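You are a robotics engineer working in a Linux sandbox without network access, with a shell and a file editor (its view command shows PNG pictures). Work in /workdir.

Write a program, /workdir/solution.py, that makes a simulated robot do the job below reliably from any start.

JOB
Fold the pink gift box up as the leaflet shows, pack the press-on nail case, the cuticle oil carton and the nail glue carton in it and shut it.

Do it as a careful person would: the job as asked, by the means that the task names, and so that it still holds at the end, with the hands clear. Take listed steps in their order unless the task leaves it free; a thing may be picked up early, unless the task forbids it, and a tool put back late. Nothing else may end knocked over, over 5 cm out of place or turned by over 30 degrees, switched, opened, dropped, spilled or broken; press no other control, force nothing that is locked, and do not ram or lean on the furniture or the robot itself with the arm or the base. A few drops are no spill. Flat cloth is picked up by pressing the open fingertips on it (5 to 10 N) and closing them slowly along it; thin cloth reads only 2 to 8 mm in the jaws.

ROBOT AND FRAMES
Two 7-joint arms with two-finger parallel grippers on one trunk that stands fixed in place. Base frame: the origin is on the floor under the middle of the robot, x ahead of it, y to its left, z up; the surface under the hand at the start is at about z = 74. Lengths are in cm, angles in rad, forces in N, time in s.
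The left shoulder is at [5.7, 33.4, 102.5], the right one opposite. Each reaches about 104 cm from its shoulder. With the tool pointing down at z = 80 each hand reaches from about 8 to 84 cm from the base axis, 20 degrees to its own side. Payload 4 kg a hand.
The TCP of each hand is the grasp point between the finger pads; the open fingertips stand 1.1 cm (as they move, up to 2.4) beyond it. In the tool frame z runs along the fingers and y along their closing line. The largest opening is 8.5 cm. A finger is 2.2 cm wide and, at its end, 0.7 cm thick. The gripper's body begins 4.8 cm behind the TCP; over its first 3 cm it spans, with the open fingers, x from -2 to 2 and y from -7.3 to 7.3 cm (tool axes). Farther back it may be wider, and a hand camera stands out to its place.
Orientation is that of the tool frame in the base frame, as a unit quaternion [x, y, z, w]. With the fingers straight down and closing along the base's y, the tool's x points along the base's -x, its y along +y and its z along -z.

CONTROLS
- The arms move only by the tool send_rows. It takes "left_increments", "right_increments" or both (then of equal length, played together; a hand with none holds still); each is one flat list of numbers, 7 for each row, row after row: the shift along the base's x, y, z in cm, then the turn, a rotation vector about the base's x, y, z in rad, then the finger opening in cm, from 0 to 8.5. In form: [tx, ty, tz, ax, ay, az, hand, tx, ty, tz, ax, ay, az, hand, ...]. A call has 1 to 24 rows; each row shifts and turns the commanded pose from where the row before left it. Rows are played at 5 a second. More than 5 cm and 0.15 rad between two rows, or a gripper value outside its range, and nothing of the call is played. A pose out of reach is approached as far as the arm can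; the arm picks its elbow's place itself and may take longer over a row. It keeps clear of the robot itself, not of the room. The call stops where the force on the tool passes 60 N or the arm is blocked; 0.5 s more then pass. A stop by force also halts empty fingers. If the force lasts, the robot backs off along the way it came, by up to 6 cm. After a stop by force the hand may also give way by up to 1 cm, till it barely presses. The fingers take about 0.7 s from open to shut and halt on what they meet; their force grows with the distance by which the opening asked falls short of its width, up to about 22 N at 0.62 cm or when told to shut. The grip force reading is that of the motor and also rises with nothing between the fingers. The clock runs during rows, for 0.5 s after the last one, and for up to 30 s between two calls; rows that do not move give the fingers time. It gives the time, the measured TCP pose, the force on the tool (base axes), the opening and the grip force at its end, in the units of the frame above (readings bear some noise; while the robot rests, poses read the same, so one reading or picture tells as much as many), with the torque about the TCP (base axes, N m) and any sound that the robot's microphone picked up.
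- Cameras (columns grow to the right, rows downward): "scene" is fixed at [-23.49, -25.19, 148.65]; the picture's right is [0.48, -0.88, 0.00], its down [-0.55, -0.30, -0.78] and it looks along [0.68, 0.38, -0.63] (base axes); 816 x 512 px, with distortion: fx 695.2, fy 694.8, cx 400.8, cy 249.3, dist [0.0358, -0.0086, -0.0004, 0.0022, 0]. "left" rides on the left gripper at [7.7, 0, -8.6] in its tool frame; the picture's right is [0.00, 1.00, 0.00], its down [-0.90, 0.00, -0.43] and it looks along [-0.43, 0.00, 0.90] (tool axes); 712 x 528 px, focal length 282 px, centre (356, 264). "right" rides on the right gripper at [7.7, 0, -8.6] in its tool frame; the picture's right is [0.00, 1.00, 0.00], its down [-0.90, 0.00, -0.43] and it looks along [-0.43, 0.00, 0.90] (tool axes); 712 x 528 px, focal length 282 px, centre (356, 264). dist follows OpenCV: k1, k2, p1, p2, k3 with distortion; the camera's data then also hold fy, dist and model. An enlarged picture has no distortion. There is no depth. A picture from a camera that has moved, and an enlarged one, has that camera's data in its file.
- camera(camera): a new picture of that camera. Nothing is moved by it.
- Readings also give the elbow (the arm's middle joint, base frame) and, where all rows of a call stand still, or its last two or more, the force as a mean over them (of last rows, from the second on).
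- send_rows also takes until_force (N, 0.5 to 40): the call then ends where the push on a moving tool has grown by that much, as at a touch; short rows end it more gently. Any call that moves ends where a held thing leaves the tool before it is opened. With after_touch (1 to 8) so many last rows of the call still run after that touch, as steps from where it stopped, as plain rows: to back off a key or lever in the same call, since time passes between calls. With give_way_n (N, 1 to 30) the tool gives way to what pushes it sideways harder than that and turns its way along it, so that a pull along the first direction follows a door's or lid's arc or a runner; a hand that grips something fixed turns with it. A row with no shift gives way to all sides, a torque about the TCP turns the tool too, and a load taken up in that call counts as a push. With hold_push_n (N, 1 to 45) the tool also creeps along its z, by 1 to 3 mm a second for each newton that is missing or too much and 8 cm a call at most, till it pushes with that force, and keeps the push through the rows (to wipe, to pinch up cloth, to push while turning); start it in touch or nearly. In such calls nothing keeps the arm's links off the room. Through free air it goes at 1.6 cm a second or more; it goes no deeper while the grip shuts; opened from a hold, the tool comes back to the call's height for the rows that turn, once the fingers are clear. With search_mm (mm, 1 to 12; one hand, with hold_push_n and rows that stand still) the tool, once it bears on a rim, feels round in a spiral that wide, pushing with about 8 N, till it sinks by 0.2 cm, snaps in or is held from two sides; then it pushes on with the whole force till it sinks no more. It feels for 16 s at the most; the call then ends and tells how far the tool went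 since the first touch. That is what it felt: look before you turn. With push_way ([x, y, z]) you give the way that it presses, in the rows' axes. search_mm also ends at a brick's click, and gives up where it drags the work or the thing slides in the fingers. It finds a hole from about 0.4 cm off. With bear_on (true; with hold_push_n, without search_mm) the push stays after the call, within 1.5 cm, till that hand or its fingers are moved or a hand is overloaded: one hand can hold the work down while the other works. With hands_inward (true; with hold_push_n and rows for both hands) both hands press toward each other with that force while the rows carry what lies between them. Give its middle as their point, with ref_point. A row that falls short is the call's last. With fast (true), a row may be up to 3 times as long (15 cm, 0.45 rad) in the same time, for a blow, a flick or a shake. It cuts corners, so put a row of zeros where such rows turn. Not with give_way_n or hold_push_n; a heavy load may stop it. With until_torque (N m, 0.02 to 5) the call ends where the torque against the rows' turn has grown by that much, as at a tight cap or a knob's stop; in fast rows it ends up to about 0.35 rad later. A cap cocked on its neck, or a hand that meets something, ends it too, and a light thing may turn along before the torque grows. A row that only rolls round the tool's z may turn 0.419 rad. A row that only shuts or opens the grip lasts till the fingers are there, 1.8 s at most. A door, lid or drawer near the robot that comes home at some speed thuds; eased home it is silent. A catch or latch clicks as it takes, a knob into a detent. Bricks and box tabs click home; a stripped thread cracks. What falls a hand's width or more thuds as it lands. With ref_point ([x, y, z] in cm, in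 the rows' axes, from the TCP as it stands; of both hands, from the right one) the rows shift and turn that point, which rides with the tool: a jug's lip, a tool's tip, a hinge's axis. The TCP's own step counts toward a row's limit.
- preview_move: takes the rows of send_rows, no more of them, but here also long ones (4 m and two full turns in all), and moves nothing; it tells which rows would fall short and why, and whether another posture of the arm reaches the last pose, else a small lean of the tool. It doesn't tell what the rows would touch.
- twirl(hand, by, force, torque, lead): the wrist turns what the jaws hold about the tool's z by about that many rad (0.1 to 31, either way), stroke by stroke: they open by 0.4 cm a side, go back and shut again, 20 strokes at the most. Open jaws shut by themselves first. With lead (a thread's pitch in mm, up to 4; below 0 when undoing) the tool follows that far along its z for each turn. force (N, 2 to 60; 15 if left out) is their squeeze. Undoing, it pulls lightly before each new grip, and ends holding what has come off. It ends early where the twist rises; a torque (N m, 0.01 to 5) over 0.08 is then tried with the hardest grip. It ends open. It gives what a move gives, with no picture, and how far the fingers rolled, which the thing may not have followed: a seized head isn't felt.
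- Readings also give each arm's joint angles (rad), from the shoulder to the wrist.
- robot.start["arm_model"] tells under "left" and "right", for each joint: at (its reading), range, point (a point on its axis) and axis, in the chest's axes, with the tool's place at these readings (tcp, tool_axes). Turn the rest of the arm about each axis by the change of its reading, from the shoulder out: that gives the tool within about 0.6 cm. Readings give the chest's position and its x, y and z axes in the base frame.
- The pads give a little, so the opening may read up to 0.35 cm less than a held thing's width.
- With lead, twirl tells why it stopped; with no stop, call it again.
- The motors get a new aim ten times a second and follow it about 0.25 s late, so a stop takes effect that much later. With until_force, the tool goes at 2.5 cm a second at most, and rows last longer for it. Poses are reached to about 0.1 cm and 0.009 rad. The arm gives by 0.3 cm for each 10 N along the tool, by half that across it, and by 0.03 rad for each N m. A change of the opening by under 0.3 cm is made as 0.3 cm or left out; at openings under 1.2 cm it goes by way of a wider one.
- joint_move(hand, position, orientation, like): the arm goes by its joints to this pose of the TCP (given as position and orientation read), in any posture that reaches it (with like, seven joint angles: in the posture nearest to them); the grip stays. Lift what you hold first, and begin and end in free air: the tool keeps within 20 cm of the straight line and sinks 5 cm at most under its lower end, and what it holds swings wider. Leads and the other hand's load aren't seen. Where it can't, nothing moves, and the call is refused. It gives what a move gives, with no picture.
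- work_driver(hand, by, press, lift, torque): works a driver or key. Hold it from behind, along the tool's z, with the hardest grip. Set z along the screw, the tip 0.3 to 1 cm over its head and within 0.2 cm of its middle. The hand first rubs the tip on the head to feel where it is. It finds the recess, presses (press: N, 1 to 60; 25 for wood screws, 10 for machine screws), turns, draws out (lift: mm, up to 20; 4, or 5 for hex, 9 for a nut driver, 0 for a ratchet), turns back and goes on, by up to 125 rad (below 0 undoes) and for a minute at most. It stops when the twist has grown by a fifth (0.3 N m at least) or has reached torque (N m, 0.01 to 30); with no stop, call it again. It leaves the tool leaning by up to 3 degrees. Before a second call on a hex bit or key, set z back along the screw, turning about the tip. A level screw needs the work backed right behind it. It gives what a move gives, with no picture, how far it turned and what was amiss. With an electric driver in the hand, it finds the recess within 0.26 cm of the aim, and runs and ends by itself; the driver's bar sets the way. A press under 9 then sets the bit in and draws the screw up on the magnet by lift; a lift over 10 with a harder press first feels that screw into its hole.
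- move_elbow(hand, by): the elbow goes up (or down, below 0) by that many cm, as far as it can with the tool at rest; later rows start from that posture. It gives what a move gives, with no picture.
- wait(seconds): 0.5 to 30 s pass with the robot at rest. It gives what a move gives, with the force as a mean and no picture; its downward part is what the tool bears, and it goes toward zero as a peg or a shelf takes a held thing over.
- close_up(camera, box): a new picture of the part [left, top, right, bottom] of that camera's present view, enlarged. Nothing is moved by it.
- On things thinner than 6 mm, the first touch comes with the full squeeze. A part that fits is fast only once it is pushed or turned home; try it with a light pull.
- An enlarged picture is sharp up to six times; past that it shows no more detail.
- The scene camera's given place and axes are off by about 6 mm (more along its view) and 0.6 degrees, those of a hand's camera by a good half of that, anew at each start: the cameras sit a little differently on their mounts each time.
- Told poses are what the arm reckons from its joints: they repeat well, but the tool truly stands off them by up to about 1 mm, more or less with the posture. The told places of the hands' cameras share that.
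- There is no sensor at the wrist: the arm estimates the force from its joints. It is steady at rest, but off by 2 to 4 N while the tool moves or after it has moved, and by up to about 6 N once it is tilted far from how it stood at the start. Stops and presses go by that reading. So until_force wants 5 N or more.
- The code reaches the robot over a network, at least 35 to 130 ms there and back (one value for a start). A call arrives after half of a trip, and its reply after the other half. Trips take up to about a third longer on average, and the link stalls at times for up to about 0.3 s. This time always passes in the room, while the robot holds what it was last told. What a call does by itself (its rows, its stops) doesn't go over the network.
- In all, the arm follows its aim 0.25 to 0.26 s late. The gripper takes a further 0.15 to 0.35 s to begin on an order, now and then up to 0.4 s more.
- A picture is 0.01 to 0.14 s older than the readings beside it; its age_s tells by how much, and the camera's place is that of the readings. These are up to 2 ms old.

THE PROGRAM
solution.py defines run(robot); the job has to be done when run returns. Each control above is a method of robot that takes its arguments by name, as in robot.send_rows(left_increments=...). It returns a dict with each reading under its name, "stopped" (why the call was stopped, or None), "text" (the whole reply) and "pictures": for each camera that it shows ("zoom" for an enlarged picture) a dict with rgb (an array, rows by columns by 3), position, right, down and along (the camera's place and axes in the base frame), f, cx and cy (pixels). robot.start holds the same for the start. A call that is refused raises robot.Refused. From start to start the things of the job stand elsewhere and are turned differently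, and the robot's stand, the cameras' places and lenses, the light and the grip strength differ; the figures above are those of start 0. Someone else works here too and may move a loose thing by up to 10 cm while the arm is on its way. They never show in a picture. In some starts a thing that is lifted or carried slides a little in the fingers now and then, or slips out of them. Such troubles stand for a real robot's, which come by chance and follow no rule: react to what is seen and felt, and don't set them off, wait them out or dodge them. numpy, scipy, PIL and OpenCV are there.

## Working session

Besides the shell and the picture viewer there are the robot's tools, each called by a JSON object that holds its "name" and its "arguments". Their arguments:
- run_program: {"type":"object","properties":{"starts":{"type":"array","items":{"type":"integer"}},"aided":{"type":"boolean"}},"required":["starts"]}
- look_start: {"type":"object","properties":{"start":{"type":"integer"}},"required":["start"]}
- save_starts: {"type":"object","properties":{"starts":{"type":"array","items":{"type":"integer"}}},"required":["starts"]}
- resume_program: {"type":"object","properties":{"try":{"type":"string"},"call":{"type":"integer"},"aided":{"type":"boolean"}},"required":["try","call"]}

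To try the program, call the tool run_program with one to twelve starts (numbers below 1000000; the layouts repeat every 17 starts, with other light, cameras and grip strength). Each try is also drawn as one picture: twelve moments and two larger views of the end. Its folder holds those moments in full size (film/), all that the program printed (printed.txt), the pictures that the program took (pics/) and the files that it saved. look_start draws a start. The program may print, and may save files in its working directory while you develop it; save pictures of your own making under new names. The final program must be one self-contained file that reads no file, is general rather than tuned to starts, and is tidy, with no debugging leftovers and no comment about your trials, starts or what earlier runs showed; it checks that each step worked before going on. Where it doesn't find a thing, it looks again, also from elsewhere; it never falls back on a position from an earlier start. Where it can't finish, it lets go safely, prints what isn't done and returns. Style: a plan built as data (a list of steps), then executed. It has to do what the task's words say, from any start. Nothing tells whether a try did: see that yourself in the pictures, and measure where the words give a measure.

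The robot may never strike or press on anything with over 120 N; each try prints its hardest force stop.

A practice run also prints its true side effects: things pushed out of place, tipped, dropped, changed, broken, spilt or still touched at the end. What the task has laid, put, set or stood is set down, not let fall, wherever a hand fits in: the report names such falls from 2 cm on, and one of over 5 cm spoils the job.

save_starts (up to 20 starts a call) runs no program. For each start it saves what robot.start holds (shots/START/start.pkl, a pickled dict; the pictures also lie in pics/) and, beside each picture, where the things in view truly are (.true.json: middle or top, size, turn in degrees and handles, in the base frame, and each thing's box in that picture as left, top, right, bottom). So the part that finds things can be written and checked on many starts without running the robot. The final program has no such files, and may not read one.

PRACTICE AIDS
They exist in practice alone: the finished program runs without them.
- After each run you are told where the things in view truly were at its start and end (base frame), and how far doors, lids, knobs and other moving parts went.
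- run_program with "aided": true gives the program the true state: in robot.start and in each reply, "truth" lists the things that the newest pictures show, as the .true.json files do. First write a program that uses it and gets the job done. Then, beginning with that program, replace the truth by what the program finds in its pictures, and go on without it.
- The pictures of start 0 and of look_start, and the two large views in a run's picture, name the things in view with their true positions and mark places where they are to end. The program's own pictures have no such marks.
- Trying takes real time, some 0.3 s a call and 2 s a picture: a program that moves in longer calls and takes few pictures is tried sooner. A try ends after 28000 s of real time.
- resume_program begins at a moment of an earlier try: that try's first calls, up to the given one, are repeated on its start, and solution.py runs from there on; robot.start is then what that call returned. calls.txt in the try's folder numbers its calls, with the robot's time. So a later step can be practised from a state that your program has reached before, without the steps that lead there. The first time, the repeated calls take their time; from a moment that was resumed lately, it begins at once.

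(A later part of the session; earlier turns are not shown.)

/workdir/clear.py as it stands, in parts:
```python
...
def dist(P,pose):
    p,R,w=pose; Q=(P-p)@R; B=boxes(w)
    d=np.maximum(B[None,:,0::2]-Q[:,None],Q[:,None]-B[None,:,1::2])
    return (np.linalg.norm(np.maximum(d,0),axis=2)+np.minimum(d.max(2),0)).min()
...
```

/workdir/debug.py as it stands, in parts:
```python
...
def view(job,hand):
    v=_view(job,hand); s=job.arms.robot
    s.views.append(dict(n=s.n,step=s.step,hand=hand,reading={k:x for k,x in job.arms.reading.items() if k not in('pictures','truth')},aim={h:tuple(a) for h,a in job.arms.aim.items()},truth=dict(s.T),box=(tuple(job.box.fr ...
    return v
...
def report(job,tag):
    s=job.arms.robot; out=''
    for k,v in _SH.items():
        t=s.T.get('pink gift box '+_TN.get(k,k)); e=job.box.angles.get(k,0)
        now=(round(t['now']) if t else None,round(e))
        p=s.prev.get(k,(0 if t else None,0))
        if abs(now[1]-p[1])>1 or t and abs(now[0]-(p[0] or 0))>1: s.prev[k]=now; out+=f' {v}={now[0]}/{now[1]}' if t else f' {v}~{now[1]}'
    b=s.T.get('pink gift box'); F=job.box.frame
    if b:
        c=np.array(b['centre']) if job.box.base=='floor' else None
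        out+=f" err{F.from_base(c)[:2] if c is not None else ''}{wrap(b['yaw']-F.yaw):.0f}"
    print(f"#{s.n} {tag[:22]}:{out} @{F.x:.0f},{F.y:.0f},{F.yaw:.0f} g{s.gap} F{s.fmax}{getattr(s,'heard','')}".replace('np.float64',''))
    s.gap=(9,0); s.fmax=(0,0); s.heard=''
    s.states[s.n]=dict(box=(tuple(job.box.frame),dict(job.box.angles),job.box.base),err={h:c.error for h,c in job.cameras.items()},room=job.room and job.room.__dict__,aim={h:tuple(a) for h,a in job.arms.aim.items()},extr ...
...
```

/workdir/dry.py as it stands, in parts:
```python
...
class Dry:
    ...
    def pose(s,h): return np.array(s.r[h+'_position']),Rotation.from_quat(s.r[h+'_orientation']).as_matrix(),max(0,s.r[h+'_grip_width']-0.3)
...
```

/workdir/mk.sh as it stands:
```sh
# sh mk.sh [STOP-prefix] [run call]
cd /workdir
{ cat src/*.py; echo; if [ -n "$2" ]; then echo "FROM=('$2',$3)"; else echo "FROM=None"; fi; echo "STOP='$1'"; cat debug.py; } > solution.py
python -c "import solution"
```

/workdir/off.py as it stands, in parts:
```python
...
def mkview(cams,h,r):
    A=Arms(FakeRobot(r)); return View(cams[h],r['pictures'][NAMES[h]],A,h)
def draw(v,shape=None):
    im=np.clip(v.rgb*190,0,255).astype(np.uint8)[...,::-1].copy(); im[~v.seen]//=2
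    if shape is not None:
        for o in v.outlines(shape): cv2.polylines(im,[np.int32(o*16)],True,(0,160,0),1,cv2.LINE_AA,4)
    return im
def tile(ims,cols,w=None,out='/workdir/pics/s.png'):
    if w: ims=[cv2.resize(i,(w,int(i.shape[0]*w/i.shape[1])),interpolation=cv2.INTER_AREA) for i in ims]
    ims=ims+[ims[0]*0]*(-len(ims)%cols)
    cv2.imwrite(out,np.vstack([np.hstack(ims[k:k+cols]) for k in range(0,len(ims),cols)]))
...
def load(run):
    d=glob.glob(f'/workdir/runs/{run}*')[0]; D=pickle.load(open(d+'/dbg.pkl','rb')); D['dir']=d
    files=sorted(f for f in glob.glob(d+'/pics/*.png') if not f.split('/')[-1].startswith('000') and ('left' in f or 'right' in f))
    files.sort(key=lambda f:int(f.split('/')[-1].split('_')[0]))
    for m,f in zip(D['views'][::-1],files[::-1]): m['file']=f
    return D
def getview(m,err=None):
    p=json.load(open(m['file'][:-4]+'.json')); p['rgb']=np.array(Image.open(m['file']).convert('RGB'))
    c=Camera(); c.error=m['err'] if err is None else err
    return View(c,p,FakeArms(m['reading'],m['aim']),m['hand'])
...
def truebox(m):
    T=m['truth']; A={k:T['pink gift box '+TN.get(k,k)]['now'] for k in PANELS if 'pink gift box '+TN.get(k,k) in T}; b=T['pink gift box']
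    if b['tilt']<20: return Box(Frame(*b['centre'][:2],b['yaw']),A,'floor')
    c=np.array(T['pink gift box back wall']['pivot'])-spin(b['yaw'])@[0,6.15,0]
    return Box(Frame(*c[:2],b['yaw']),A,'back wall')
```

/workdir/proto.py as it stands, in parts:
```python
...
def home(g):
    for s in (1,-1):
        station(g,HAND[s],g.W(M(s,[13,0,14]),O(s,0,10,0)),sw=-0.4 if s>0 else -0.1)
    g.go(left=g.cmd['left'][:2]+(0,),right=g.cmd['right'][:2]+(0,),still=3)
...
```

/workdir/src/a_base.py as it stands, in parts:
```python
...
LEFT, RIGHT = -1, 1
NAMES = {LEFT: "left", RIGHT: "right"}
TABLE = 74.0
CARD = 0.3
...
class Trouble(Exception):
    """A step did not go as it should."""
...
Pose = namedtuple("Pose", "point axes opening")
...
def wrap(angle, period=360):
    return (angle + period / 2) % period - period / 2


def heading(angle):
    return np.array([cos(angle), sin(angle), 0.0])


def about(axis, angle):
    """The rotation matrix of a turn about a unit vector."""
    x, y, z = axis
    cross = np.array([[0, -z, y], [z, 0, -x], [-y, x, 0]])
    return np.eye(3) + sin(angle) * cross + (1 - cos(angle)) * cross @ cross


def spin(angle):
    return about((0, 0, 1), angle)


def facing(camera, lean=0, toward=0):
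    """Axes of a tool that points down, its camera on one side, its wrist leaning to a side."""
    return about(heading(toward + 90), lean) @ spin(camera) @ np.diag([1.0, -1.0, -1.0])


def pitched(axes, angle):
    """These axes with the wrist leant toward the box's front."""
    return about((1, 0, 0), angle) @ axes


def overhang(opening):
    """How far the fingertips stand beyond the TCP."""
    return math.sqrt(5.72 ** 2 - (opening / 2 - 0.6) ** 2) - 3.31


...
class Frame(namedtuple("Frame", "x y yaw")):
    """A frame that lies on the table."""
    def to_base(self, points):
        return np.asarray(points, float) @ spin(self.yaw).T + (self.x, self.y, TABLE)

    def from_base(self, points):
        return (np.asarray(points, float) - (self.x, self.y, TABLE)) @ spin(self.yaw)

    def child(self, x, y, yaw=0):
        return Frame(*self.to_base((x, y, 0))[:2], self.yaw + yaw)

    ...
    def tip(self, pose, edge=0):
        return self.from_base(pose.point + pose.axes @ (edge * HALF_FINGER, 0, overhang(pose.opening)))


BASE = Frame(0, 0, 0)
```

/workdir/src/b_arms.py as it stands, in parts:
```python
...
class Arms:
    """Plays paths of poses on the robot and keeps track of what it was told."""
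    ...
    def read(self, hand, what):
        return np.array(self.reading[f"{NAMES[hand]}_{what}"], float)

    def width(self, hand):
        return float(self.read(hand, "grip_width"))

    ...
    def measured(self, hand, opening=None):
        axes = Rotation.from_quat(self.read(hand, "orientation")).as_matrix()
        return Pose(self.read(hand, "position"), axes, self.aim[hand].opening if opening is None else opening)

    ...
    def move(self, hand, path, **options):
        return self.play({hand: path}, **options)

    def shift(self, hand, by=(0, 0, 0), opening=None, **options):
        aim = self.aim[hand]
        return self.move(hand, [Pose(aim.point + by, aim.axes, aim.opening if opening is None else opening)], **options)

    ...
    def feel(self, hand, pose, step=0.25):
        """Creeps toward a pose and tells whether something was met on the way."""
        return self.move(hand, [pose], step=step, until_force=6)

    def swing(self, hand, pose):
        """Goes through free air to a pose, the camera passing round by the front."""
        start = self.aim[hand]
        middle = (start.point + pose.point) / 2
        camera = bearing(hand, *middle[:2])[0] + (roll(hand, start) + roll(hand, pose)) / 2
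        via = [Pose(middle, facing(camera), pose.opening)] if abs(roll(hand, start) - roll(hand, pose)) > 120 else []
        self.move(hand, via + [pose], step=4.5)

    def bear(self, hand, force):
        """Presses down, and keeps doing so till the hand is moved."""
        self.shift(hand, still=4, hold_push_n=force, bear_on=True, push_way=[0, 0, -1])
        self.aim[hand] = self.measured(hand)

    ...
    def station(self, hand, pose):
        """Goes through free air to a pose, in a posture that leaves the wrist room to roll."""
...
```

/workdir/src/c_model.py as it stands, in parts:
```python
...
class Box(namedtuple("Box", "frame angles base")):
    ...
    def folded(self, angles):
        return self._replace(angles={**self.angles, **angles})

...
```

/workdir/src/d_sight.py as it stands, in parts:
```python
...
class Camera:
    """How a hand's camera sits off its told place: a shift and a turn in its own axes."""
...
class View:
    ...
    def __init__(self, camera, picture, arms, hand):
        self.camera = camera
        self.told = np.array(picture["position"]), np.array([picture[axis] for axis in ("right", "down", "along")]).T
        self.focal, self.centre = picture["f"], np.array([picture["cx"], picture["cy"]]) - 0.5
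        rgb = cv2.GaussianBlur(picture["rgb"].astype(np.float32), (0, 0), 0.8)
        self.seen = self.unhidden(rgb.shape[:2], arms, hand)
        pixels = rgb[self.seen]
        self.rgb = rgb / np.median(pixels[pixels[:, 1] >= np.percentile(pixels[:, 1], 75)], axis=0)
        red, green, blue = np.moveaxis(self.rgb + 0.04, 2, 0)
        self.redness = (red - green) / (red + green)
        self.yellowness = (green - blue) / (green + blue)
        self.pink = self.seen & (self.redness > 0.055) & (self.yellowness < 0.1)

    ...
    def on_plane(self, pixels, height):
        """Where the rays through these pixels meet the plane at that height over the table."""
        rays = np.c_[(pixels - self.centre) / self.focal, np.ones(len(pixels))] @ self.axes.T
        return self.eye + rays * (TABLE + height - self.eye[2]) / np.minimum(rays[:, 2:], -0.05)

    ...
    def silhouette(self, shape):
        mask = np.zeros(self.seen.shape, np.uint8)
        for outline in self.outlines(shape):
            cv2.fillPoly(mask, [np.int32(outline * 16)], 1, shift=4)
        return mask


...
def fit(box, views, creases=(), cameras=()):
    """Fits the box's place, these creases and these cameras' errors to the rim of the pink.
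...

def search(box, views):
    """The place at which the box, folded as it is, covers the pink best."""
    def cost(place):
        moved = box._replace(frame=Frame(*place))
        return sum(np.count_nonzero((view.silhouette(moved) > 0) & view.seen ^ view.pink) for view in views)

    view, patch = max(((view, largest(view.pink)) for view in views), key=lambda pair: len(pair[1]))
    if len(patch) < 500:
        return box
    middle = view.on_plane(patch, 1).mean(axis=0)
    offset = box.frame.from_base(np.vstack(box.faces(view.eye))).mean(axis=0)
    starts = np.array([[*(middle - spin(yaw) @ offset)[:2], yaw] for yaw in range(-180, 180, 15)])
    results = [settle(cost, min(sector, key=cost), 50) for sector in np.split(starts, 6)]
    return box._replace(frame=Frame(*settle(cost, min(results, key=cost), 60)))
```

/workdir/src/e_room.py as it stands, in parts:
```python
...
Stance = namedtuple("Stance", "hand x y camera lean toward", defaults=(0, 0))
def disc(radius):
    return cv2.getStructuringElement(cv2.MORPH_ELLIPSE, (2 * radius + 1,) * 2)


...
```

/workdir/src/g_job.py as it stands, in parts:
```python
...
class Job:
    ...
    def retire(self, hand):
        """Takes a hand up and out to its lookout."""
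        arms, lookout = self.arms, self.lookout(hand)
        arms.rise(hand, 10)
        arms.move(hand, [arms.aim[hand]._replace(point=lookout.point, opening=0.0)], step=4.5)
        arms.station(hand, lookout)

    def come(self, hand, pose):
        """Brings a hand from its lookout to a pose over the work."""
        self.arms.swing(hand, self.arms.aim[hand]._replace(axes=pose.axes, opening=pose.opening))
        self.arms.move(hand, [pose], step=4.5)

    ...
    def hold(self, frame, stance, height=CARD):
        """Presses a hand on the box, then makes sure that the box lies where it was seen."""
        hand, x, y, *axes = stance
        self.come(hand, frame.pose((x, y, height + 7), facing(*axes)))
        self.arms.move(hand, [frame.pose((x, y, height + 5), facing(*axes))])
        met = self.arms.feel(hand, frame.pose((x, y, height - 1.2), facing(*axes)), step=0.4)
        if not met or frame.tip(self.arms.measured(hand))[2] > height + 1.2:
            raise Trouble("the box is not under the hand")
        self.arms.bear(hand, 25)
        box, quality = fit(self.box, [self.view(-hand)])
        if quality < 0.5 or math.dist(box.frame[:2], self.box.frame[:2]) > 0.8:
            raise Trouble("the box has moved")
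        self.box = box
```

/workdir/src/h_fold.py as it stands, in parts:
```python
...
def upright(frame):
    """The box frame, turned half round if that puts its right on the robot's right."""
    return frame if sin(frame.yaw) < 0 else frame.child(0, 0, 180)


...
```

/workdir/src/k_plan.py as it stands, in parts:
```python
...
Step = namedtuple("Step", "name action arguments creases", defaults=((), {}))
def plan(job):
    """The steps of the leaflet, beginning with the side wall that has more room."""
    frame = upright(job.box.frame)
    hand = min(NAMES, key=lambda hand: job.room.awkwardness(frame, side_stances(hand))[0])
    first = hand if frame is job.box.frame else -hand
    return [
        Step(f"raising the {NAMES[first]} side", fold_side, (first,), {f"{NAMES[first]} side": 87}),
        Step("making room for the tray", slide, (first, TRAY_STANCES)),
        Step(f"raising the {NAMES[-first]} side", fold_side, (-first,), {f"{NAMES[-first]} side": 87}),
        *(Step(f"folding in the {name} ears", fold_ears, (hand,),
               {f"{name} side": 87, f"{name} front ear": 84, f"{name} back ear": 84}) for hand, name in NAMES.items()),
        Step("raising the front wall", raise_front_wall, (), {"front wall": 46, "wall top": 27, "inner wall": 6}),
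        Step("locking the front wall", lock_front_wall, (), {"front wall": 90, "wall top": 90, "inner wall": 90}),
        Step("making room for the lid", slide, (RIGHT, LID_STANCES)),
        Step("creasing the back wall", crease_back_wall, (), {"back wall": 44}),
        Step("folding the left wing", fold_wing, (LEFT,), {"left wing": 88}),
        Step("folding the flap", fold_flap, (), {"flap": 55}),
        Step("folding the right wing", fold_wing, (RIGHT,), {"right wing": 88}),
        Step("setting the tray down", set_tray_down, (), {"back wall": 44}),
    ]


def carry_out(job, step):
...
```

```bash
cd /workdir; cat > src/i_pack.py <<'E'
# ---------------------------------------------------------------- packing

Thing = namedtuple("Thing", "name length width height slot mask")
BOARD = 0.8
THINGS = [
    Thing("press-on nail case", 8.8, 4.8, 1.7, -3.9, lambda view: view.rgb.max(axis=2) < 0.33),
    Thing("cuticle oil carton", 8.4, 2.2, 2.0, 1.0, lambda view: view.yellowness > 0.2),
    Thing("nail glue carton", 7.0, 2.8, 1.7, 4.9, lambda view: view.redness < -0.2),
]


def spot(view, thing, bottom):
    """The frame of a thing that lies at this height, with y along its length, and how far its size is off."""
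    mask = cv2.morphologyEx(np.uint8(thing.mask(view) & view.seen), cv2.MORPH_CLOSE, disc(2))
    best = None, math.inf
    for contour in cv2.findContours(mask, cv2.RETR_EXTERNAL, cv2.CHAIN_APPROX_SIMPLE)[0]:
        hull = cv2.convexHull(contour)[:, 0]
        if cv2.contourArea(hull) < 150:
            continue
        area, shared = cv2.intersectConvexConvex(
            *(np.float32(view.on_plane(hull, bottom + height)[:, :2]) for height in (0, thing.height)))
        if area > 0:
            middle, (across, along), yaw = cv2.minAreaRect(shared)
            misfit = abs(max(across, along) - thing.length) + abs(min(across, along) - thing.width)
            if misfit < best[1]:
                best = Frame(*middle, yaw + 90 * (across > along)), misfit
    return best


E
cat > t6.py <<'E'
from off import *
ims=[]
for st in range(17):
    S=pickle.load(open(f'shots/{st}/start.pkl','rb')); cams={h:Camera() for h in NAMES}; v=mkview(cams,RIGHT,S)
    T={t['name']:t for t in json.load(open(f'shots/{st}/pics/000_right.true.json'))['things']}
    out=''
    for th in THINGS:
        f,m=spot(v,th,0.8); t=T.get(th.name)
        out+=f" | {m:.1f} "+(f"{f.from_base(t['centre'])[:2]} {wrap(f.yaw-t['yaw']+90*(th.width<4),180):.0f}" if f and t else '-')
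    print(st,out)
    im=draw(v); im[THINGS[0].mask(v)&v.seen]=(0,0,255); ims.append(im[:300])
tile(ims[:16],4,400)
E
python t6.py
```

```text
0  | 8.7 [ 3.82 -1.17] -58 | 0.3 [ 0.28 -0.16] 0 | 0.9 [-0.8   0.13] 5
1  | 4.0 [35.66 14.97] 6 | 0.1 [0.35 0.11] -1 | 0.1 [0.48 0.14] -1
2  | 6.7 [-7.76 49.1 ] 26 | 0.1 [ 0.4  -0.25] 1 | 0.2 [ 0.36 -0.22] 1
3  | 3.8 [ 20.71 -58.  ] -77 | 0.1 [-0.3  -0.07] 0 | 0.1 [-0.13 -0.02] 0
4  | 7.5 [ 31.02 -51.82] 88 | 0.4 [0.06 0.47] 0 | 0.3 [-0.01  0.46] 0
5  | 6.9 [28.16 17.62] 76 | 0.3 [0.07 0.51] -0 | 0.2 [0.15 0.53] -1
6  | 12.0 [ 29.54 -54.49] -68 | 0.0 [-0.29  0.37] -0 | 0.6 [-0.21  0.58] 0
7  | 4.3 [-13.83  45.93] 66 | 0.3 [ 0.14 -0.32] -0 | 0.3 [ 0.05 -0.29] 0
8  | 48.6 [-5.6  81.93] -73 | 0.3 [0.53 0.21] -0 | 0.5 [0.59 0.1 ] 0
9  | 4.3 [-19.87  58.97] 20 | 0.3 [ 0.05 -0.53] 0 | 0.3 [ 0.1  -0.55] 0
10  | 10.3 [-21.12  54.41] 4 | 0.3 [ 0.21 -0.18] -0 | 0.4 [ 0.17 -0.15] -0
11  | 4.4 [28.39 11.13] -66 | 0.4 [0.25 0.07] -0 | 2.3 [-1.73 -0.63] 24
12  | 1.3 [ 0.49 -0.05] -0 | 0.3 [ 0.4  -0.12] -0 | 0.3 [ 0.36 -0.1 ] -0
13  | 6.5 [ 4.46 30.55] 47 | 0.1 [ 0.09 -0.22] 0 | 0.1 [ 0.08 -0.14] -0
14  | 4.9 [ 16.54 -44.97] 6 | 0.3 [ 0.11 -0.13] 0 | 1.9 [-1.2   0.18] 9
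15  | 8.6 [-0.44 38.61] -7 | 0.2 [-0.01  0.11] 0 | 0.3 [0.07 0.05] 0
16  | 6.2 [21.47 28.09] 3 | 0.5 [ 0.26 -0.05] -0 | 0.4 [ 0.27 -0.11] -1
```

View /workdir/pics/s.png

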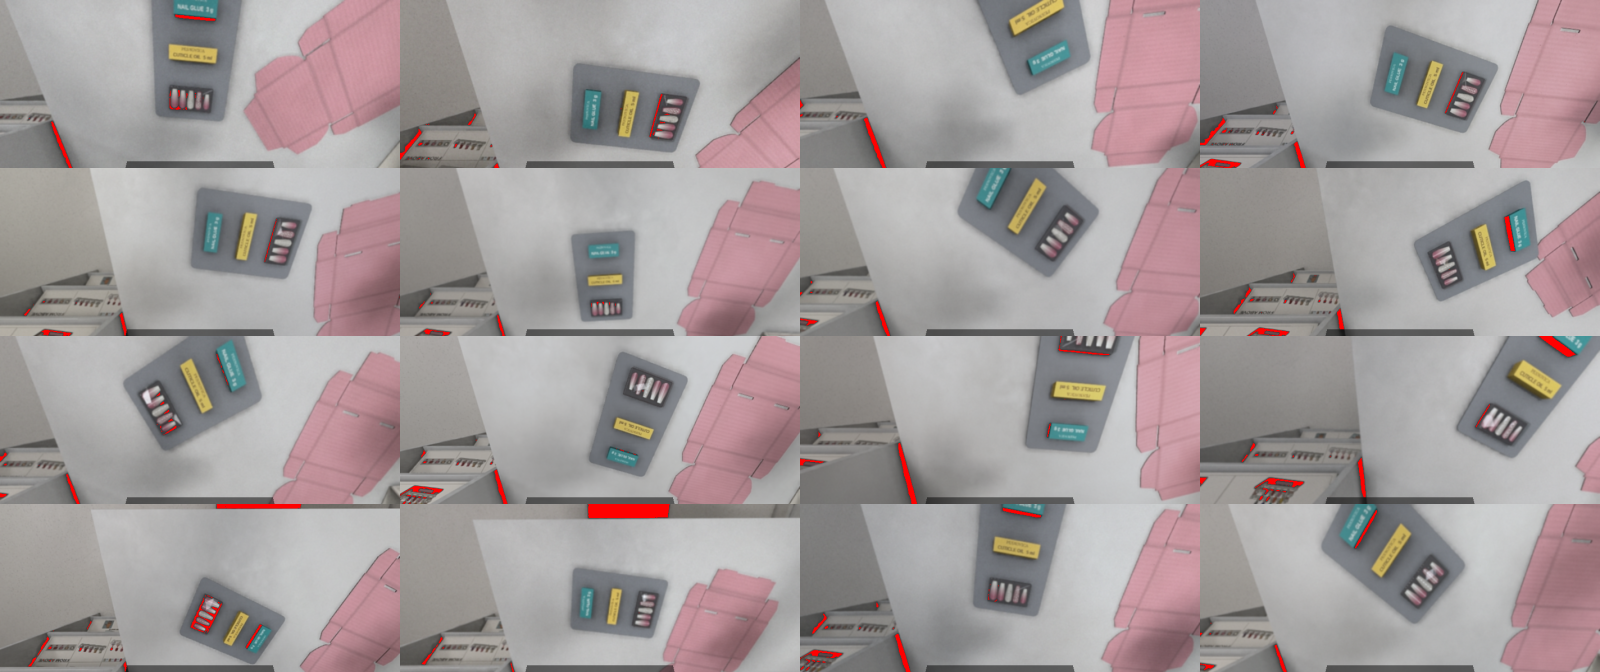

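```bash
cd /workdir; cat > src/i_pack.py <<'E'
# ---------------------------------------------------------------- packing

Thing = namedtuple("Thing", "name length width height slot hue levels")
BOARD = 0.8
THINGS = [
    Thing("press-on nail case", 8.8, 4.8, 1.7, -3.9, "darkness", np.arange(0.4, 0.76, 0.04)),
    Thing("cuticle oil carton", 8.4, 2.2, 2.0, 1.0, "yellowness", (0.15, 0.22)),
    Thing("nail glue carton", 7.0, 2.8, 1.7, 4.9, "greenness", (0.15, 0.22)),
]


def spot(view, thing, bottom):
    """The frame of a thing that lies at this height, with y along its length, and how far its size is off."""
    best = None, math.inf
    for level in thing.levels:
        mask = cv2.morphologyEx(np.uint8(view.seen & (getattr(view, thing.hue) > level)), cv2.MORPH_CLOSE, disc(2))
        for contour in cv2.findContours(mask, cv2.RETR_LIST, cv2.CHAIN_APPROX_SIMPLE)[0]:
            hull = cv2.convexHull(contour)[:, 0]
            if cv2.contourArea(hull) < 150:
                continue
            area, shared = cv2.intersectConvexConvex(
                *(np.float32(view.on_plane(hull, bottom + height)[:, :2]) for height in (0, thing.height)))
            if area > 0:
                (x, y), (across, along), yaw = cv2.minAreaRect(shared)
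                misfit = abs(max(across, along) - thing.length) + abs(min(across, along) - thing.width)
                misfit += 2 * (1 - area / (across * along))
                if misfit < best[1] and 15 < x < 75 and abs(y) < 48:
                    best = Frame(x, y, yaw + 90 * (across > along)), misfit
    return best


E
python - <<'E'
s=open('/workdir/src/d_sight.py').read()
s=s.replace('''        self.pink = self.seen''','''        self.greenness = -self.redness
        self.darkness = (1 - self.rgb.max(axis=2)) * (self.greenness < 0.15)
        self.pink = self.seen''')
open('/workdir/src/d_sight.py','w').write(s)
E
sed -i '/im=draw/d;/^tile/d' t6.py; python t6.py
```

```text
0  | 0.3 [ 0.12 -0.1 ] 0 | 0.3 [ 0.26 -0.13] 0 | 1.0 [-0.8   0.13] 5
1  | 0.2 [0.58 0.1 ] -0 | 0.2 [0.34 0.13] -1 | 0.2 [0.48 0.14] -1
2  | 1.3 [-7.88  0.45] 1 | 0.4 [ 0.39 -0.25] 1 | 0.1 [ 0.36 -0.23] 1
3  | 0.2 [-0.25 -0.03] -0 | 0.2 [-0.27 -0.08] 0 | 0.1 [-0.13 -0.02] 0
4  | 0.1 [0.32 0.47] 0 | 0.1 [0.03 0.48] 0 | 0.1 [-0.    0.46] 0
5  | 0.2 [0.28 0.61] -1 | 0.1 [0.04 0.56] -1 | 0.2 [0.15 0.51] -0
6  | 0.1 [-0.31  0.6 ] -0 | 0.2 [-0.29  0.38] -0 | 0.8 [-0.21  0.59] 0
7  | 0.2 [ 0.36 -0.34] -0 | 0.1 [ 0.13 -0.29] -0 | 0.1 [ 0.05 -0.28] -0
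8  | 0.3 [0.22 0.55] -1 | 0.3 [0.53 0.22] 0 | 0.3 [0.59 0.12] -0
9  | 0.2 [ 0.24 -0.77] 0 | 0.2 [ 0.08 -0.49] 0 | 0.1 [ 0.12 -0.55] 0
10  | 3.0 [-1.96  0.57] 4 | 0.2 [ 0.19 -0.18] -0 | 0.2 [ 0.17 -0.15] -0
11  | 0.5 [ 0.49 -0.25] -1 | 0.2 [0.25 0.08] -0 | 3.0 [-1.73 -0.63] 24
12  | 0.3 [ 0.43 -0.22] -1 | 0.1 [ 0.36 -0.09] -0 | 0.1 [ 0.34 -0.08] -0
13  | 0.2 [ 0.23 -0.34] -0 | 0.3 [ 0.09 -0.2 ] 0 | 0.3 [ 0.06 -0.14] -0
14  | 0.2 [-0.04 -0.07] 1 | 0.1 [ 0.09 -0.13] 1 | 2.4 [-1.2   0.16] 9
15  | 0.2 [-0.02  0.13] 1 | 0.2 [-0.    0.13] 0 | 0.4 [0.06 0.06] 0
16  | 1.6 [8.39 0.21] -5 | 0.2 [ 0.24 -0.05] -0 | 0.2 [ 0.27 -0.07] -1
```

```bash
cd /workdir; cat >> src/i_pack.py <<'E'
def find(job, thing):
    """Looks over the table from one place after another till the thing is seen."""
    for x, y in (42, -16), (42, -28), (42, -5), (52, -14), (32, -14):
        job.arms.station(RIGHT, BASE.pose((x, y, 24), facing(90, 8, -90)))
        frame, misfit = spot(job.view(RIGHT), thing, BOARD)
        if misfit < 1.0:
            return frame
    raise Trouble(f"the {thing.name} is not to be seen")


def pick(job, thing):
    """Takes a thing across its width. Returns how far below the TCP its bottom then is."""
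    arms, frame = job.arms, find(job, thing)

    def at(height, opening, back=0.0):
        ahead = frame.child(0, 0, wrap(frame.yaw + 75, 180) - 75 - frame.yaw)
        return ahead.pose((0, -back, height), facing(90), thing.width)._replace(opening=opening)

    wide = thing.width + 1.5
    for _ in range(3):
        arms.swing(RIGHT, at(13, wide, 1.5))
        before, (frame, misfit) = frame, spot(job.view(RIGHT), thing, BOARD)
        if misfit > 1.0:
            raise Trouble(f"the {thing.name} has moved")
        if math.dist(before[:2], frame[:2]) < 1.5:
            break
    arms.move(RIGHT, [at(7, wide), at(4, wide)])
    arms.feel(RIGHT, at(-1, wide), step=0.35)
    support = BASE.tip(arms.measured(RIGHT))[2]
    if support > BOARD + 0.5:
        raise Trouble(f"the fingers do not get round the {thing.name}")
    arms.move(RIGHT, [at(support + 0.55, wide)])
    arms.shift(RIGHT, opening=thing.width - 0.45, still=4)
    if arms.width(RIGHT) < thing.width - 0.38:
        raise Trouble(f"the {thing.name} is not between the fingers")
    return overhang(thing.width) + 0.55


def pack(job, thing):
    """Carries a thing low over the table and the side wall and sets it down in the box."""
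    arms, depth = job.arms, pick(job, thing)

    def at(x, bottom):
        return Pose(job.box.frame.to_base((x, 0.2, bottom + depth)), spin(job.box.frame.yaw) @ facing(90), arms.aim[RIGHT].opening)

    lifted = Pose(np.r_[arms.aim[RIGHT].point[:2], TABLE + 3.5 + depth], *arms.aim[RIGHT][1:])
    arms.move(RIGHT, [lifted, at(14, 3.5)], step=2.5)
    job.view(RIGHT)
    job.confirm(LEFT)
    arms.move(RIGHT, [at(12, 4.9), at(thing.slot, 4.9)], step=2)
    arms.feel(RIGHT, at(thing.slot, -0.5), step=0.35)
    arms.shift(RIGHT, (0, 0, 0.1), opening=thing.width + 0.45, still=3)
    job.retire(RIGHT)


E
cat > src/j_shut.py <<'E'
# ---------------------------------------------------------------- shutting

def on_lid(wall, lid, along, off=CARD / 2):
    """The y and z of a point on the lid's outer face, with the back wall and the lid at these angles."""
    def way(angle):
        return heading(angle)[:2]

    return np.array([6.15, 0.15]) + 4.29 * way(wall) + along * way(wall + lid) + off * way(wall + lid - 90)


def on_flap(lid, flap):
    """The y and z of a point on the flap's outer face, with the back wall upright."""
    return on_lid(90, lid, 11.28, 0) + 2.4 * heading(90 + lid + flap)[:2] + CARD / 2 * heading(lid + flap)[:2]


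def shut_lid(job):
    """One hand swings the lid over from behind while the other steers the flap in and presses the lid home."""
    arms = job.arms
    job.hold(job.box.frame, Stance(RIGHT, 1, -6.4, 90, 25, -90), height=4.3)
    frame = job.box.frame

    def behind(y, z, lean=0):
        return frame.pose((-1, y, z), about((0, 1, 0), -10) @ pitched(facing(90), -lean), edge=-1)

    def before(y, z, lean=12, aside=10, x=1):
        return frame.pose((x, y, z), about((0, 1, 0), aside) @ pitched(facing(90), lean), edge=1)

    start = on_lid(job.box.angles["back wall"] - 5, 0, 11.28)
    job.come(LEFT, behind(*start + (1, 8)))
    arms.move(LEFT, [behind(*start + (1, -1))])
    arms.move(LEFT, [behind(*on_lid(wall, lid, 11.28) + (0.05, -1)) for wall, lid in ((60, 10), (75, 12), (88, 14))]
              + [behind(*on_lid(90, lid, along), lean) for lid, along, lean in ((22, 7, 10), (30, 3.5, 20), (40, 1.8, 27))],
              step=1)
    arms.move(LEFT, [behind(*on_lid(90, lid, 1.7, 0), 27) for lid in (50, 58)], step=0.5)
    arms.bear(LEFT, 18)
    arms.move(RIGHT, [before(-5.8, 5.5, 25, 0), before(-9, 6.5, 25, 0), before(*on_flap(63, 50) + (-1, 0.8))])
    arms.move(RIGHT, [before(*on_flap(*stage)) for stage in ((63, 65), (63, 85), (63, 104), (69, 104))], step=0.3)
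    arms.move(LEFT, [behind(*on_lid(90, 85, 1.7, -0.45), 6)])
    arms.move(RIGHT, [before(-7, 5.2), before(-7.5, 8.5, x=3), before(-4.3, 8.5, 0, 12, 5)])
    arms.move(RIGHT, [before(-4.3, 5.2, 0, 12, 5)], step=0.6)
    arms.bear(RIGHT, 20)
    arms.move(LEFT, [behind(5, 6, 5), behind(7, 10, 10)], step=1.5)
    job.retire(LEFT)
    arms.move(RIGHT, [before(-4.3, 8, 0, 12, 5)], step=0.5)
    job.retire(RIGHT)


E
python - <<'E'
s=open('/workdir/src/g_job.py').read()
s=s.replace('''        self.arms.bear(hand, 25)
        box, quality = fit(self.box, [self.view(-hand)])
''','''        self.arms.bear(hand, 25)
        self.confirm(-hand)

    def confirm(self, hand):
        """Makes sure with one hand's camera that the box lies where it was last seen."""
        box, quality = fit(self.box, [self.view(hand)])
''')
open('/workdir/src/g_job.py','w').write(s)
s=open('/workdir/src/k_plan.py').read()
s=s.replace('''set_tray_down, (), {"back wall": 44}),
''','''set_tray_down, (), {"back wall": 44}),
        *(Step(f"packing the {thing.name}", pack, (thing,)) for thing in THINGS),
        Step("shutting the lid", shut_lid, (), {"back wall": 88, "lid": 92, "flap": 88}),
''')
open('/workdir/src/k_plan.py','w').write(s)
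s=open('/workdir/debug.py').read()
s=s.replace('''    print(f"#{s.n} {tag[:22]}''','''    if tag.startswith('pack'):
        for th in THINGS:
            if th.name in tag and th.name in s.T: t=s.T[th.name]; out+=f" item{F.from_base(t['centre'])}{wrap(t['yaw']-F.yaw+90*(th.width<4),180):.0f}"
    print(f"#{s.n} {tag[:22]}''')
open('/workdir/debug.py','w').write(s)
E
cat > drypatch.py <<'E'
off.spot=lambda v,t,b:(Frame(40,-20,30),0)
_w=Arms.width
Arms.width=lambda s,h:_w(s,h)
E
python dry.py | tail -4; sh mk.sh "" 050_start14 154
```

```text
packing the cuticle oil carton (7.5, 'arms.move(hand, [arms.aim[hand]._replace(point=loo', 'L[ 9.8  1.5 -8.3] R[  8.4 -10.7 -20.6]') 236
packing the nail glue carton (9, '') 247
   trouble the box is not under the hand
shutting the lid (9, '') 255
```

{"name": "resume_program", "arguments": {"try": "050_start14", "call": 154, "aided": true}}

```text
start 14: the program ran to its end; ended at 882 s after 249 calls; force stops 0; side effects: none; picture: runs/051_start14/film.png
truly, at the start (base frame, cm): pink gift box middle [43.3, 17.3, 74.1], turned -96.0 degrees; press-on nail case middle [44.7, -20.9, 75.6], turned 171.0 degrees; pink gift box inside top [43.4, 17.3, 74.3], turned -96.0 degrees; cuticle oil carton middle [36.8, -19.6, 75.8], turned 81.0 degrees; nail glue carton middle [30.1, -18.6, 75.6], turned 81.0 degrees; pink gift box back wall middle [51.5, 16.4, 74.1], turned to -0.0 degrees (shut 90.0, open 0.0); order board middle [37.6, -19.7, 74.4], turned 81.0 degrees; pink gift box lid middle [59.3, 15.6, 74.1], turned to -0.0 degrees (shut 90.0, open 0.0); pink gift box left back ear middle [52.6, 26.7, 74.1], turned to 0.0 degrees (shut 90.0, open 0.0); pink gift box right back ear middle [50.4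, 6.2, 74.1], turned to 0.0 degrees (shut 90.0, open 0.0); pink gift box left lid wing middle [60.5, 24.8, 74.1], turned to 0.0 degrees (shut 90.0, open 0.0); pink gift box left side middle [44.4, 27.6, 74.1], turned to 0.0 degrees (shut 90.0, open 0.0); pink gift box right lid wing middle [58.6, 6.3, 74.1], turned to 0.0 degrees (shut 90.0, open 0.0); pink gift box right side middle [42.2, 7.0, 74.1], turned to 0.0 degrees (shut 90.0, open 0.0); pink gift box lid flap middle [66.6, 14.8, 74.1], turned to 0.0 degrees (shut 90.0, open 0.0); pink gift box front wall middle [35.0, 18.2, 74.1], turned to -0.0 degrees (shut 90.0, open 0.0)
truly, at the end (base frame, cm): pink gift box middle [45.7, 15.1, 74.1], turned -83.0 degrees; pink gift box inside top [45.9, 15.1, 74.3], turned -83.0 degrees; nail glue carton middle [46.3, 10.4, 75.1], turned 7.0 degrees; pink gift box right lid wing middle [47.0, 7.5, 77.7], turned to 92.1 degrees (shut 90.0, open 0.0); pink gift box left lid wing middle [45.1, 22.6, 77.7], turned to 93.9 degrees (shut 90.0, open 0.0); pink gift box right side middle [46.7, 7.0, 76.3], turned to 89.7 degrees (shut 90.0, open 0.0); pink gift box left side middle [44.7, 23.2, 76.3], turned to 89.7 degrees (shut 90.0, open 0.0); pink gift box lid middle [46.5, 15.2, 79.2], turned to 85.7 degrees (shut 90.0, open 0.0); pink gift box back wall middle [52.0, 15.8, 76.3], turned to 86.3 degrees (shut 90.0, open 0.0); pink gift box lid flap middle [40.8, 14.4, 78.3], turned to 90.9 degrees (shut 90.0, open 0.0); pink gift box wall top middle [39.9, 14.3, 78.4], turned to 93.6 degrees (shut 90.0, open 0.0); pink gift box inner wall middle [40.3, 14.4, 76.3], turned to 85.5 degrees (shut 90.0, open 0.0); pink gift box front wall middle [39.6, 14.3, 76.3], turned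 to 89.3 degrees (shut 90.0, open 0.0); gift box leaflet middle [67.5, 54.0, 87.3], turned -95.0 degrees; order board middle [37.6, -19.7, 74.4], turned 81.0 degrees
truly, parts that move: pink gift box back wall turns from 90 (shut) to 0 (open) degrees: -0 at the start, -0.2 to 90.6 on the way, 86.3 at the end; pink gift box lid turns from 90 (shut) to 0 (open) degrees: -0 at the start, -0.2 to 86.3 on the way, 85.7 at the end; pink gift box left back ear turns from 90 (shut) to 0 (open) degrees: 0 at the start, -66.1 to 147.1 on the way, 89.3 at the end; pink gift box right back ear turns from 90 (shut) to 0 (open) degrees: 0 at the start, -65 to 146.2 on the way, 89.3 at the end; pink gift box left lid wing turns from 90 (shut) to 0 (open) degrees: 0 at the start, 0 to 164.4 on the way, 93.9 at the end; pink gift box left side turns from 90 (shut) to 0 (open) degrees: 0 at the start, 0 to 157 on the way, 89.7 at the end; pink gift box right lid wing turns from 90 (shut) to 0 (open) degrees: 0 at the start, 0 to 161.7 on the way, 92.1 at the end; pink gift box right side turns from 90 (shut) to 0 (open) degrees: 0 at the start, 0 to 156.7 on the way, 89.7 at the end
#194 locking the front wall: Ls=90/89 Rs=90/88 Lfe=90/87 Rfe=90/83 Lbe=84/86 Rbe=84/85 fw=89/89 wt=95/90 iw=84/90 err[0.2  0.05]0 @46,15,-83 g((3.1), 178) F(27, 185) 181:click, click
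#210 making room for the li: err[0.16 0.05]0 @44,14,-85 g(9, 0) F(3, 206)
#230 creasing the back wall: Lbe=86/86 Rbe=86/85 bw=44/44 err-0 @44,14,-85 g((2.9), 220) F(28, 215)
#254 folding the left wing: Lw=95/96 err-0 @45,14,-85 g((2.1), 244) F(28, 245)
#278 folding the flap: flap=55/54 err1 @45,15,-85 g((2.2), 268) F(29, 259)
#303 folding the right wing: Rw=93/94 err0 @45,14,-84 g((2.2), 293) F(28, 284)
#315 setting the tray down: err[ 0.12 -0.03]-0 @45,15,-84 g(9, 0) F(6, 308)
#336 packing the press-on n: bw=42/43 err[ 0.14 -0.01]0 item[-3.79 -0.1   1.1 ]-1 @45,15,-84 g((3.8), 329) F(2, 334)
#355 packing the cuticle oi: err[0.14 0.01]0 item[0.97 0.22 1.3 ]0 @45,15,-84 g((7.5), 351) F(3, 353)
#374 packing the nail glue : err[ 0.15 -0.  ]0 item[4.88 0.01 1.1 ]0 @45,15,-84 g(9, 0) F(2, 372)
#403 shutting the lid: Lbe=89/86 Rbe=89/85 iw=86/90 bw=86/83 lid=86/171 flap=91/88 err[0.16 0.01]-0 @46,15,-83 g((2.3), 392) F(30, 390)
calls 403 t 882 real 324
```

```bash
cd /workdir; cat > lg.sh <<'E'
# sh lg.sh RUN 'step prefix' : compact log of one step
awk -v p="== $2" 'index($0,"==")==1{on=(index($0,p)==1)} on' /workdir/runs/$1*/log.txt | sed 's/ q\[[^]]*\]//g; s/  */ /g; s/<carry_out//; s/; the commanded.*//' | cut -c1-150
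E
sh lg.sh 051 shut; sh lg.sh 051 "packing the cut"; ls runs/051_start14/film
```

```text
== shutting the lid
375 swing<come<hold r[14.4 5.1 22.12] F[ 2. -0. -1.] w0.0/19.9 gap9.0 
376 come<hold<shut_lid r[ 1.07 -6.29 11.29] F[ 2. -0. 0.] w0.0/20.0 gap9.0 
377 hold<shut_lid r[ 1.02 -6.34 9.28] F[ 0. 0. -0.] w0.0/20.3 gap9.0 
378 feel<hold<shut_lid r[ 0.98 -6.4 4.42] F[-0. 0. -0.] w0.0/14.6 gap9.0 stopped in row 15 (right hand): the force on the tool changed by as much as w
379 shift<bear<hold r[ 0.94 -6.23 4.37] F[ 7. -4. 26.] w0.0/14.7 gap9.0 
381 swing<come<shut_lid l[-12.38 11.37 21.94] F[ 2. -1. 2.] w0.0/20.0 gap9.0 
382 come<shut_lid l[-1.1 20.62 17.67] F[ 1. -3. -0.] w0.0/19.8 gap9.0 
383 shut_lid l[-0.95 20.63 8.69] F[ 0. -1. 1.] w0.0/19.9 gap9.0 
384 shut_lid l[-0.96 5.21 9.04] F[ 0. -1. 4.] w0.0/19.6 gap5.6 
385 shut_lid l[-0.88 6.34 5.78] F[ 1. 0. 10.] w0.0/15.1 gap8.4 
386 shut_lid l[-0.87 5.83 5.33] F[ 0. -1. 13.] w0.0/15.0 gap8.0 
387 shift<bear<shut_lid l[-0.86 5.75 4.88] F[-1. -1. 16.] w0.0/15.2 gap8.1 
388 shut_lid r[ 1.05 -8.33 7.88] F[ 2. -0. -2.] w0.0/19.6 gap8.0 
389 shut_lid r[ 1.01 -6.1 4.59] F[ 1. -2. 1.] w0.0/15.5 gap5.3 
390 shut_lid l[-0.9 6.25 5.01] F[ 1. 4. 30.] w0.0/14.9 gap3.0 
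391 shut_lid r[ 5.1 -5.68 7.13] F[ 1. -2. 1.] w0.0/20.6 gap3.3 
392 shut_lid r[ 5.01 -5.94 4.55] F[ 5. -8. 14.] w0.0/14.9 gap2.3 
393 shift<bear<shut_lid r[ 5. -5.91 4.54] F[ 6. -10. 20.] w0.0/15.0 gap2.3 
394 shut_lid l[-1.02 8.01 9.02] F[ 1. -3. -0.] w0.0/20.1 gap3.7 
395 shift<rise<retire l[-1.04 8.04 9.28] F[ 1. -3. 0.] w0.0/20.4 gap3.7 
396 retire<shut_lid l[-13.59 6.46 21.11] F[ 1. -2. 2.] w0.0/20.2 gap9.0 
397 station<retire<shut_lid l[-13.09 6.88 21.99] F[-1. -2. 1.] w0.0/20.1 gap9.0 
398 shut_lid r[ 5.07 -5.02 6.66] F[ 0. -1. -1.] w0.0/19.7 gap9.0 
399 shift<rise<retire r[ 5.12 -5.07 8.63] F[ 2. -1. -2.] w0.0/20.0 gap9.0 
400 retire<shut_lid r[13.93 4.52 20.48] F[ 0. 1. -1.] w0.0/19.7 gap9.0 
401 station<retire<shut_lid r[13.61 4.22 21.96] F[ 2. -1. -0.] w0.0/19.6 gap9.0 
== packing the cuticle oil carton
337 station<find<pick<pack r[30.4 -6.08 24.03] F[ 1. -1. -1.] w0.0/19.0 gap9.0 
339 swing<pick<pack r[ 34.69 -11.92 13.11] F[1. 0. 0.] w3.67/0.1 gap9.0 
341 pick<pack r[ 33.37 -11.57 4.07] F[ 1. -1. -0.] w3.67/0.0 gap9.0 
342 feel<pick<pack r[ 33.32 -11.51 0.78] F[-0. -2. 2.] w3.67/0.2 gap9.0 stopped in row 12 (right hand): the force on the tool changed by as much as wa
343 pick<pack r[ 33.36 -11.54 1.42] F[-0. -1. 0.] w3.67/0.1 gap9.0 
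344 shift<pick<pack r[ 33.36 -11.54 1.31] F[-1. -1. 0.] w2.16/11.5 gap9.0 
345 pack r[14. 0.16 3.99] F[ 1. -1. -0.] w2.16/11.4 gap9.0 
348 pack r[1.08 0.17 5.39] F[ 1. 1. -1.] w2.16/11.7 gap7.6 
349 feel<pack r[1.1 0.22 0.77] F[1. 0. 1.] w2.16/12.0 gap9.0 stopped in row 16 (right hand): the force on the tool changed by as much as was asked
350 shift<pack r[1.1 0.22 0.9 ] F[ 0. 1. -0.] w2.6/0.1 gap9.0 
351 shift<rise<retire r[1.1 0.15 9.99] F[ 1. 0. -1.] w2.6/0.0 gap7.5 
352 retire<pack r[14.5 4.1 21.87] F[1. 0. 0.] w0.0/19.8 gap9.0 
353 station<retire<pack r[13.7 4.25 22.02] F[ 2. -1. -1.] w0.0/19.6 gap9.0 
00_0s.png
01_35s.png
02_75s.png
03_102s.png
04_152s.png
05_195s.png
06_282s.png
07_362s.png
08_501s.png
09_621s.png
10_821s.png
11_882s.png
```

View /workdir/runs/051_start14/film.png

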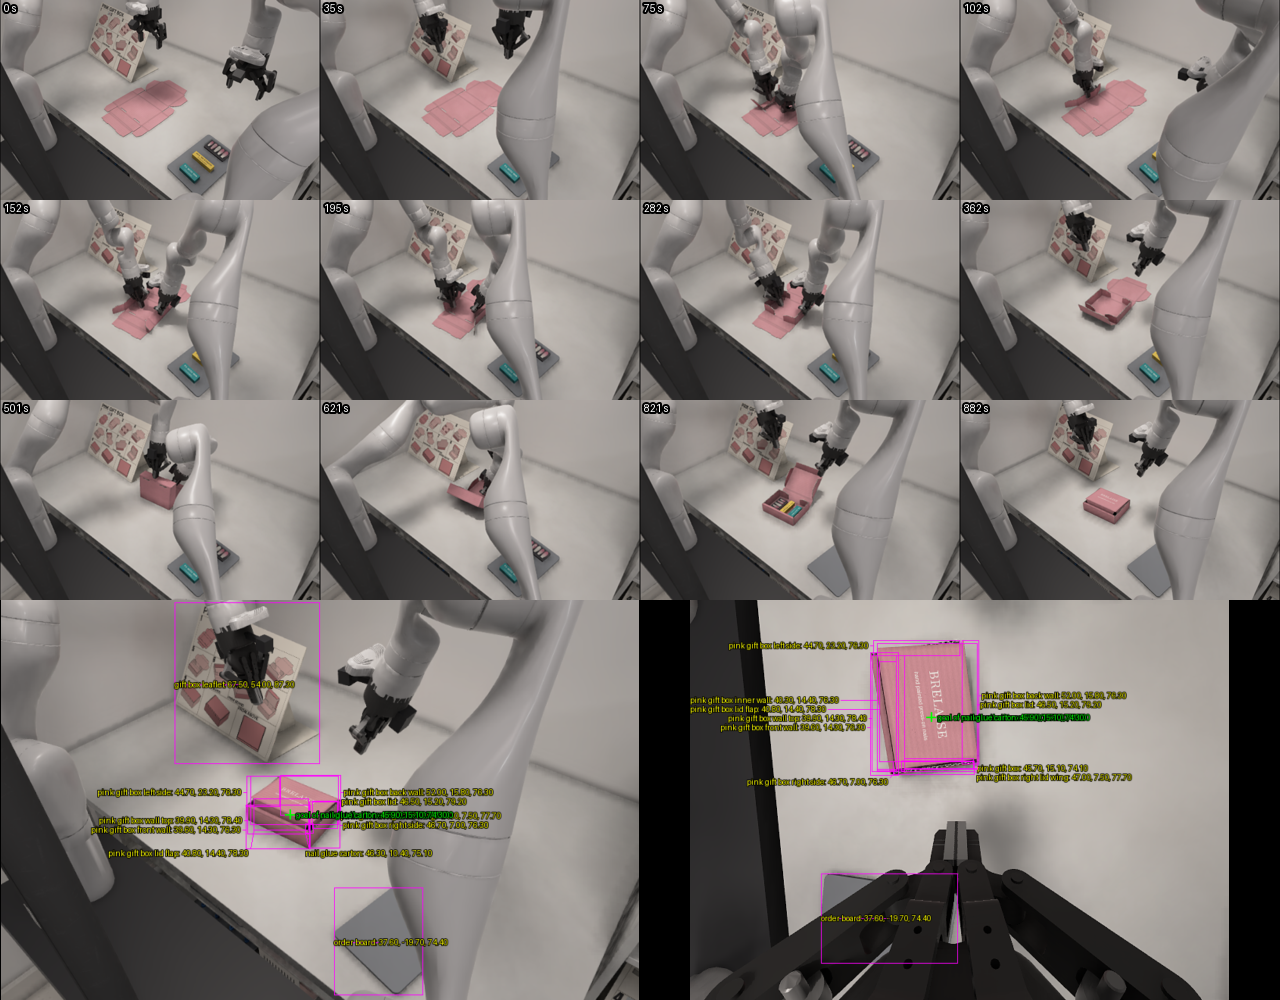

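```bash
cd /workdir; python - <<'E'
s=open('src/d_sight.py').read()
s=s.replace('''def search(box, views):
    """The place at which the box, folded as it is, covers the pink best."""
    def cost(place):
        moved = box._replace(frame=Frame(*place))
        return sum(np.count_nonzero((view.silhouette(moved) > 0) & view.seen ^ view.pink) for view in views)
''','''def mismatch(box, views):
    """How many pixels are either pink or in the box's silhouette, but not both."""
    return sum(np.count_nonzero((view.silhouette(box) > 0) & view.seen ^ view.pink) for view in views)


def scan(box, views, creases):
    """The box with each of these creases at the rough angle that covers the pink best."""
    for name in 2 * list(creases):
        now = box.angles[name]
        box = min((box.folded({name: angle}) for angle in (now, *range(0, 121, 10))),
                  key=lambda other: mismatch(other, views) + abs(other.angles[name] - now))
    return box


def search(box, views):
    """The place at which the box, folded as it is, covers the pink best."""
    def cost(place):
        return mismatch(box._replace(frame=Frame(*place)), views)
''')
open('src/d_sight.py','w').write(s)
E
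cat > t7.py <<'E'
from off import *
def look(box,views,expected):
    box,q=fit(box.folded(expected),views)
    if q<0.5: box=fit(search(box,views),views)[0]
    return fit(scan(box,views,expected),views,list(expected))
EXP=[{'left side':88},{},{'right side':88},{'left side':88,'left front ear':85,'left back ear':85},{'right side':88,'right front ear':85,'right back ear':85},{'front wall':42,'wall top':30},{'front wall':90,'wall top':90,'inner wall':90},{},{'back wall':44},{'left wing':92},{'flap':55},{'right wing':92},{'back wall':44}]
L=[]
for r in ('050','051'):
    D=load(r); V=[m for m in D['views'] if m['by'] in('look','survey')][-100:]
    if r=='050': V=V[4:]
    L+=list(zip(V[::2],V[1::2]))
for k,e in enumerate(EXP):
    if not e: continue
    out=''
    for j in (k+1,k):
        a,b=L[j]; T=truebox(b); t=time.time(); views=[getview(a),getview(b)]
        B=truebox(L[k][1]); B=B._replace(frame=T.frame,base=truebox(L[k+1][1]).base)
        box,q=look(B,views,e); out+=' | '+' '.join(f'{T.angles[n]:.0f}/{box.angles[n]:.0f}' for n in e)+f' q{q:.2f} {np.array(box.frame)-T.frame} {time.time()-t:.1f}s'
    print(list(e)[-1],out)
E
python t7.py
```

```text
left side  | 88/88 q0.89 [-0.02  0.14  0.05] 0.5s | 0/2 q0.73 [-0.05 -0.15 -0.05] 1.2s
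right side  | 88/87 q0.80 [-0.07  0.12 -0.38] 0.5s | 0/-0 q0.93 [-0.01  0.12  0.33] 0.5s
left back ear  | 88/89 86/87 84/86 q0.96 [-0.02  0.13 -0.28] 0.6s | 88/88 -31/91 -31/70 q0.84 [-0.07  0.11 -0.38] 0.8s
right back ear  | 88/88 83/83 84/85 q1.00 [-0.    0.21 -0.22] 0.7s | 88/88 -31/80 -31/75 q0.98 [-0.02  0.13 -0.28] 0.7s
wall top  | 39/39 33/35 q0.93 [-0.06  0.16  0.45] 0.7s | 0/1 -0/-3 q1.00 [-0.01  0.21 -0.22] 0.6s
inner wall  | 89/89 95/90 84/90 q0.75 [-0.07  0.12 -0.24] 0.8s | 39/42 33/11 3/24 q0.98 [-0.06  0.17  0.44] 0.7s
back wall  | 44/44 q0.93 [-0.    0.12  0.11] 0.5s | 0/-0 q0.91 [-0.09  0.12 -0.02] 0.6s
left wing  | 95/96 q0.90 [0.03 0.17 0.18] 0.5s | 0/-0 q0.93 [0.01 0.13 0.1 ] 0.5s
flap  | 55/54 q0.92 [-0.03  0.18 -0.61] 0.5s | 0/-1 q0.90 [0.04 0.17 0.16] 0.5s
right wing  | 93/94 q0.94 [ 0.05  0.13 -0.22] 0.5s | 0/-1 q0.92 [-0.01  0.18 -0.62] 0.5s
back wall  | 43/43 q0.85 [-0.01  0.15 -0.1 ] 0.5s | 44/42 q0.35 [ 16.74   1.81 179.53] 1.9s
```

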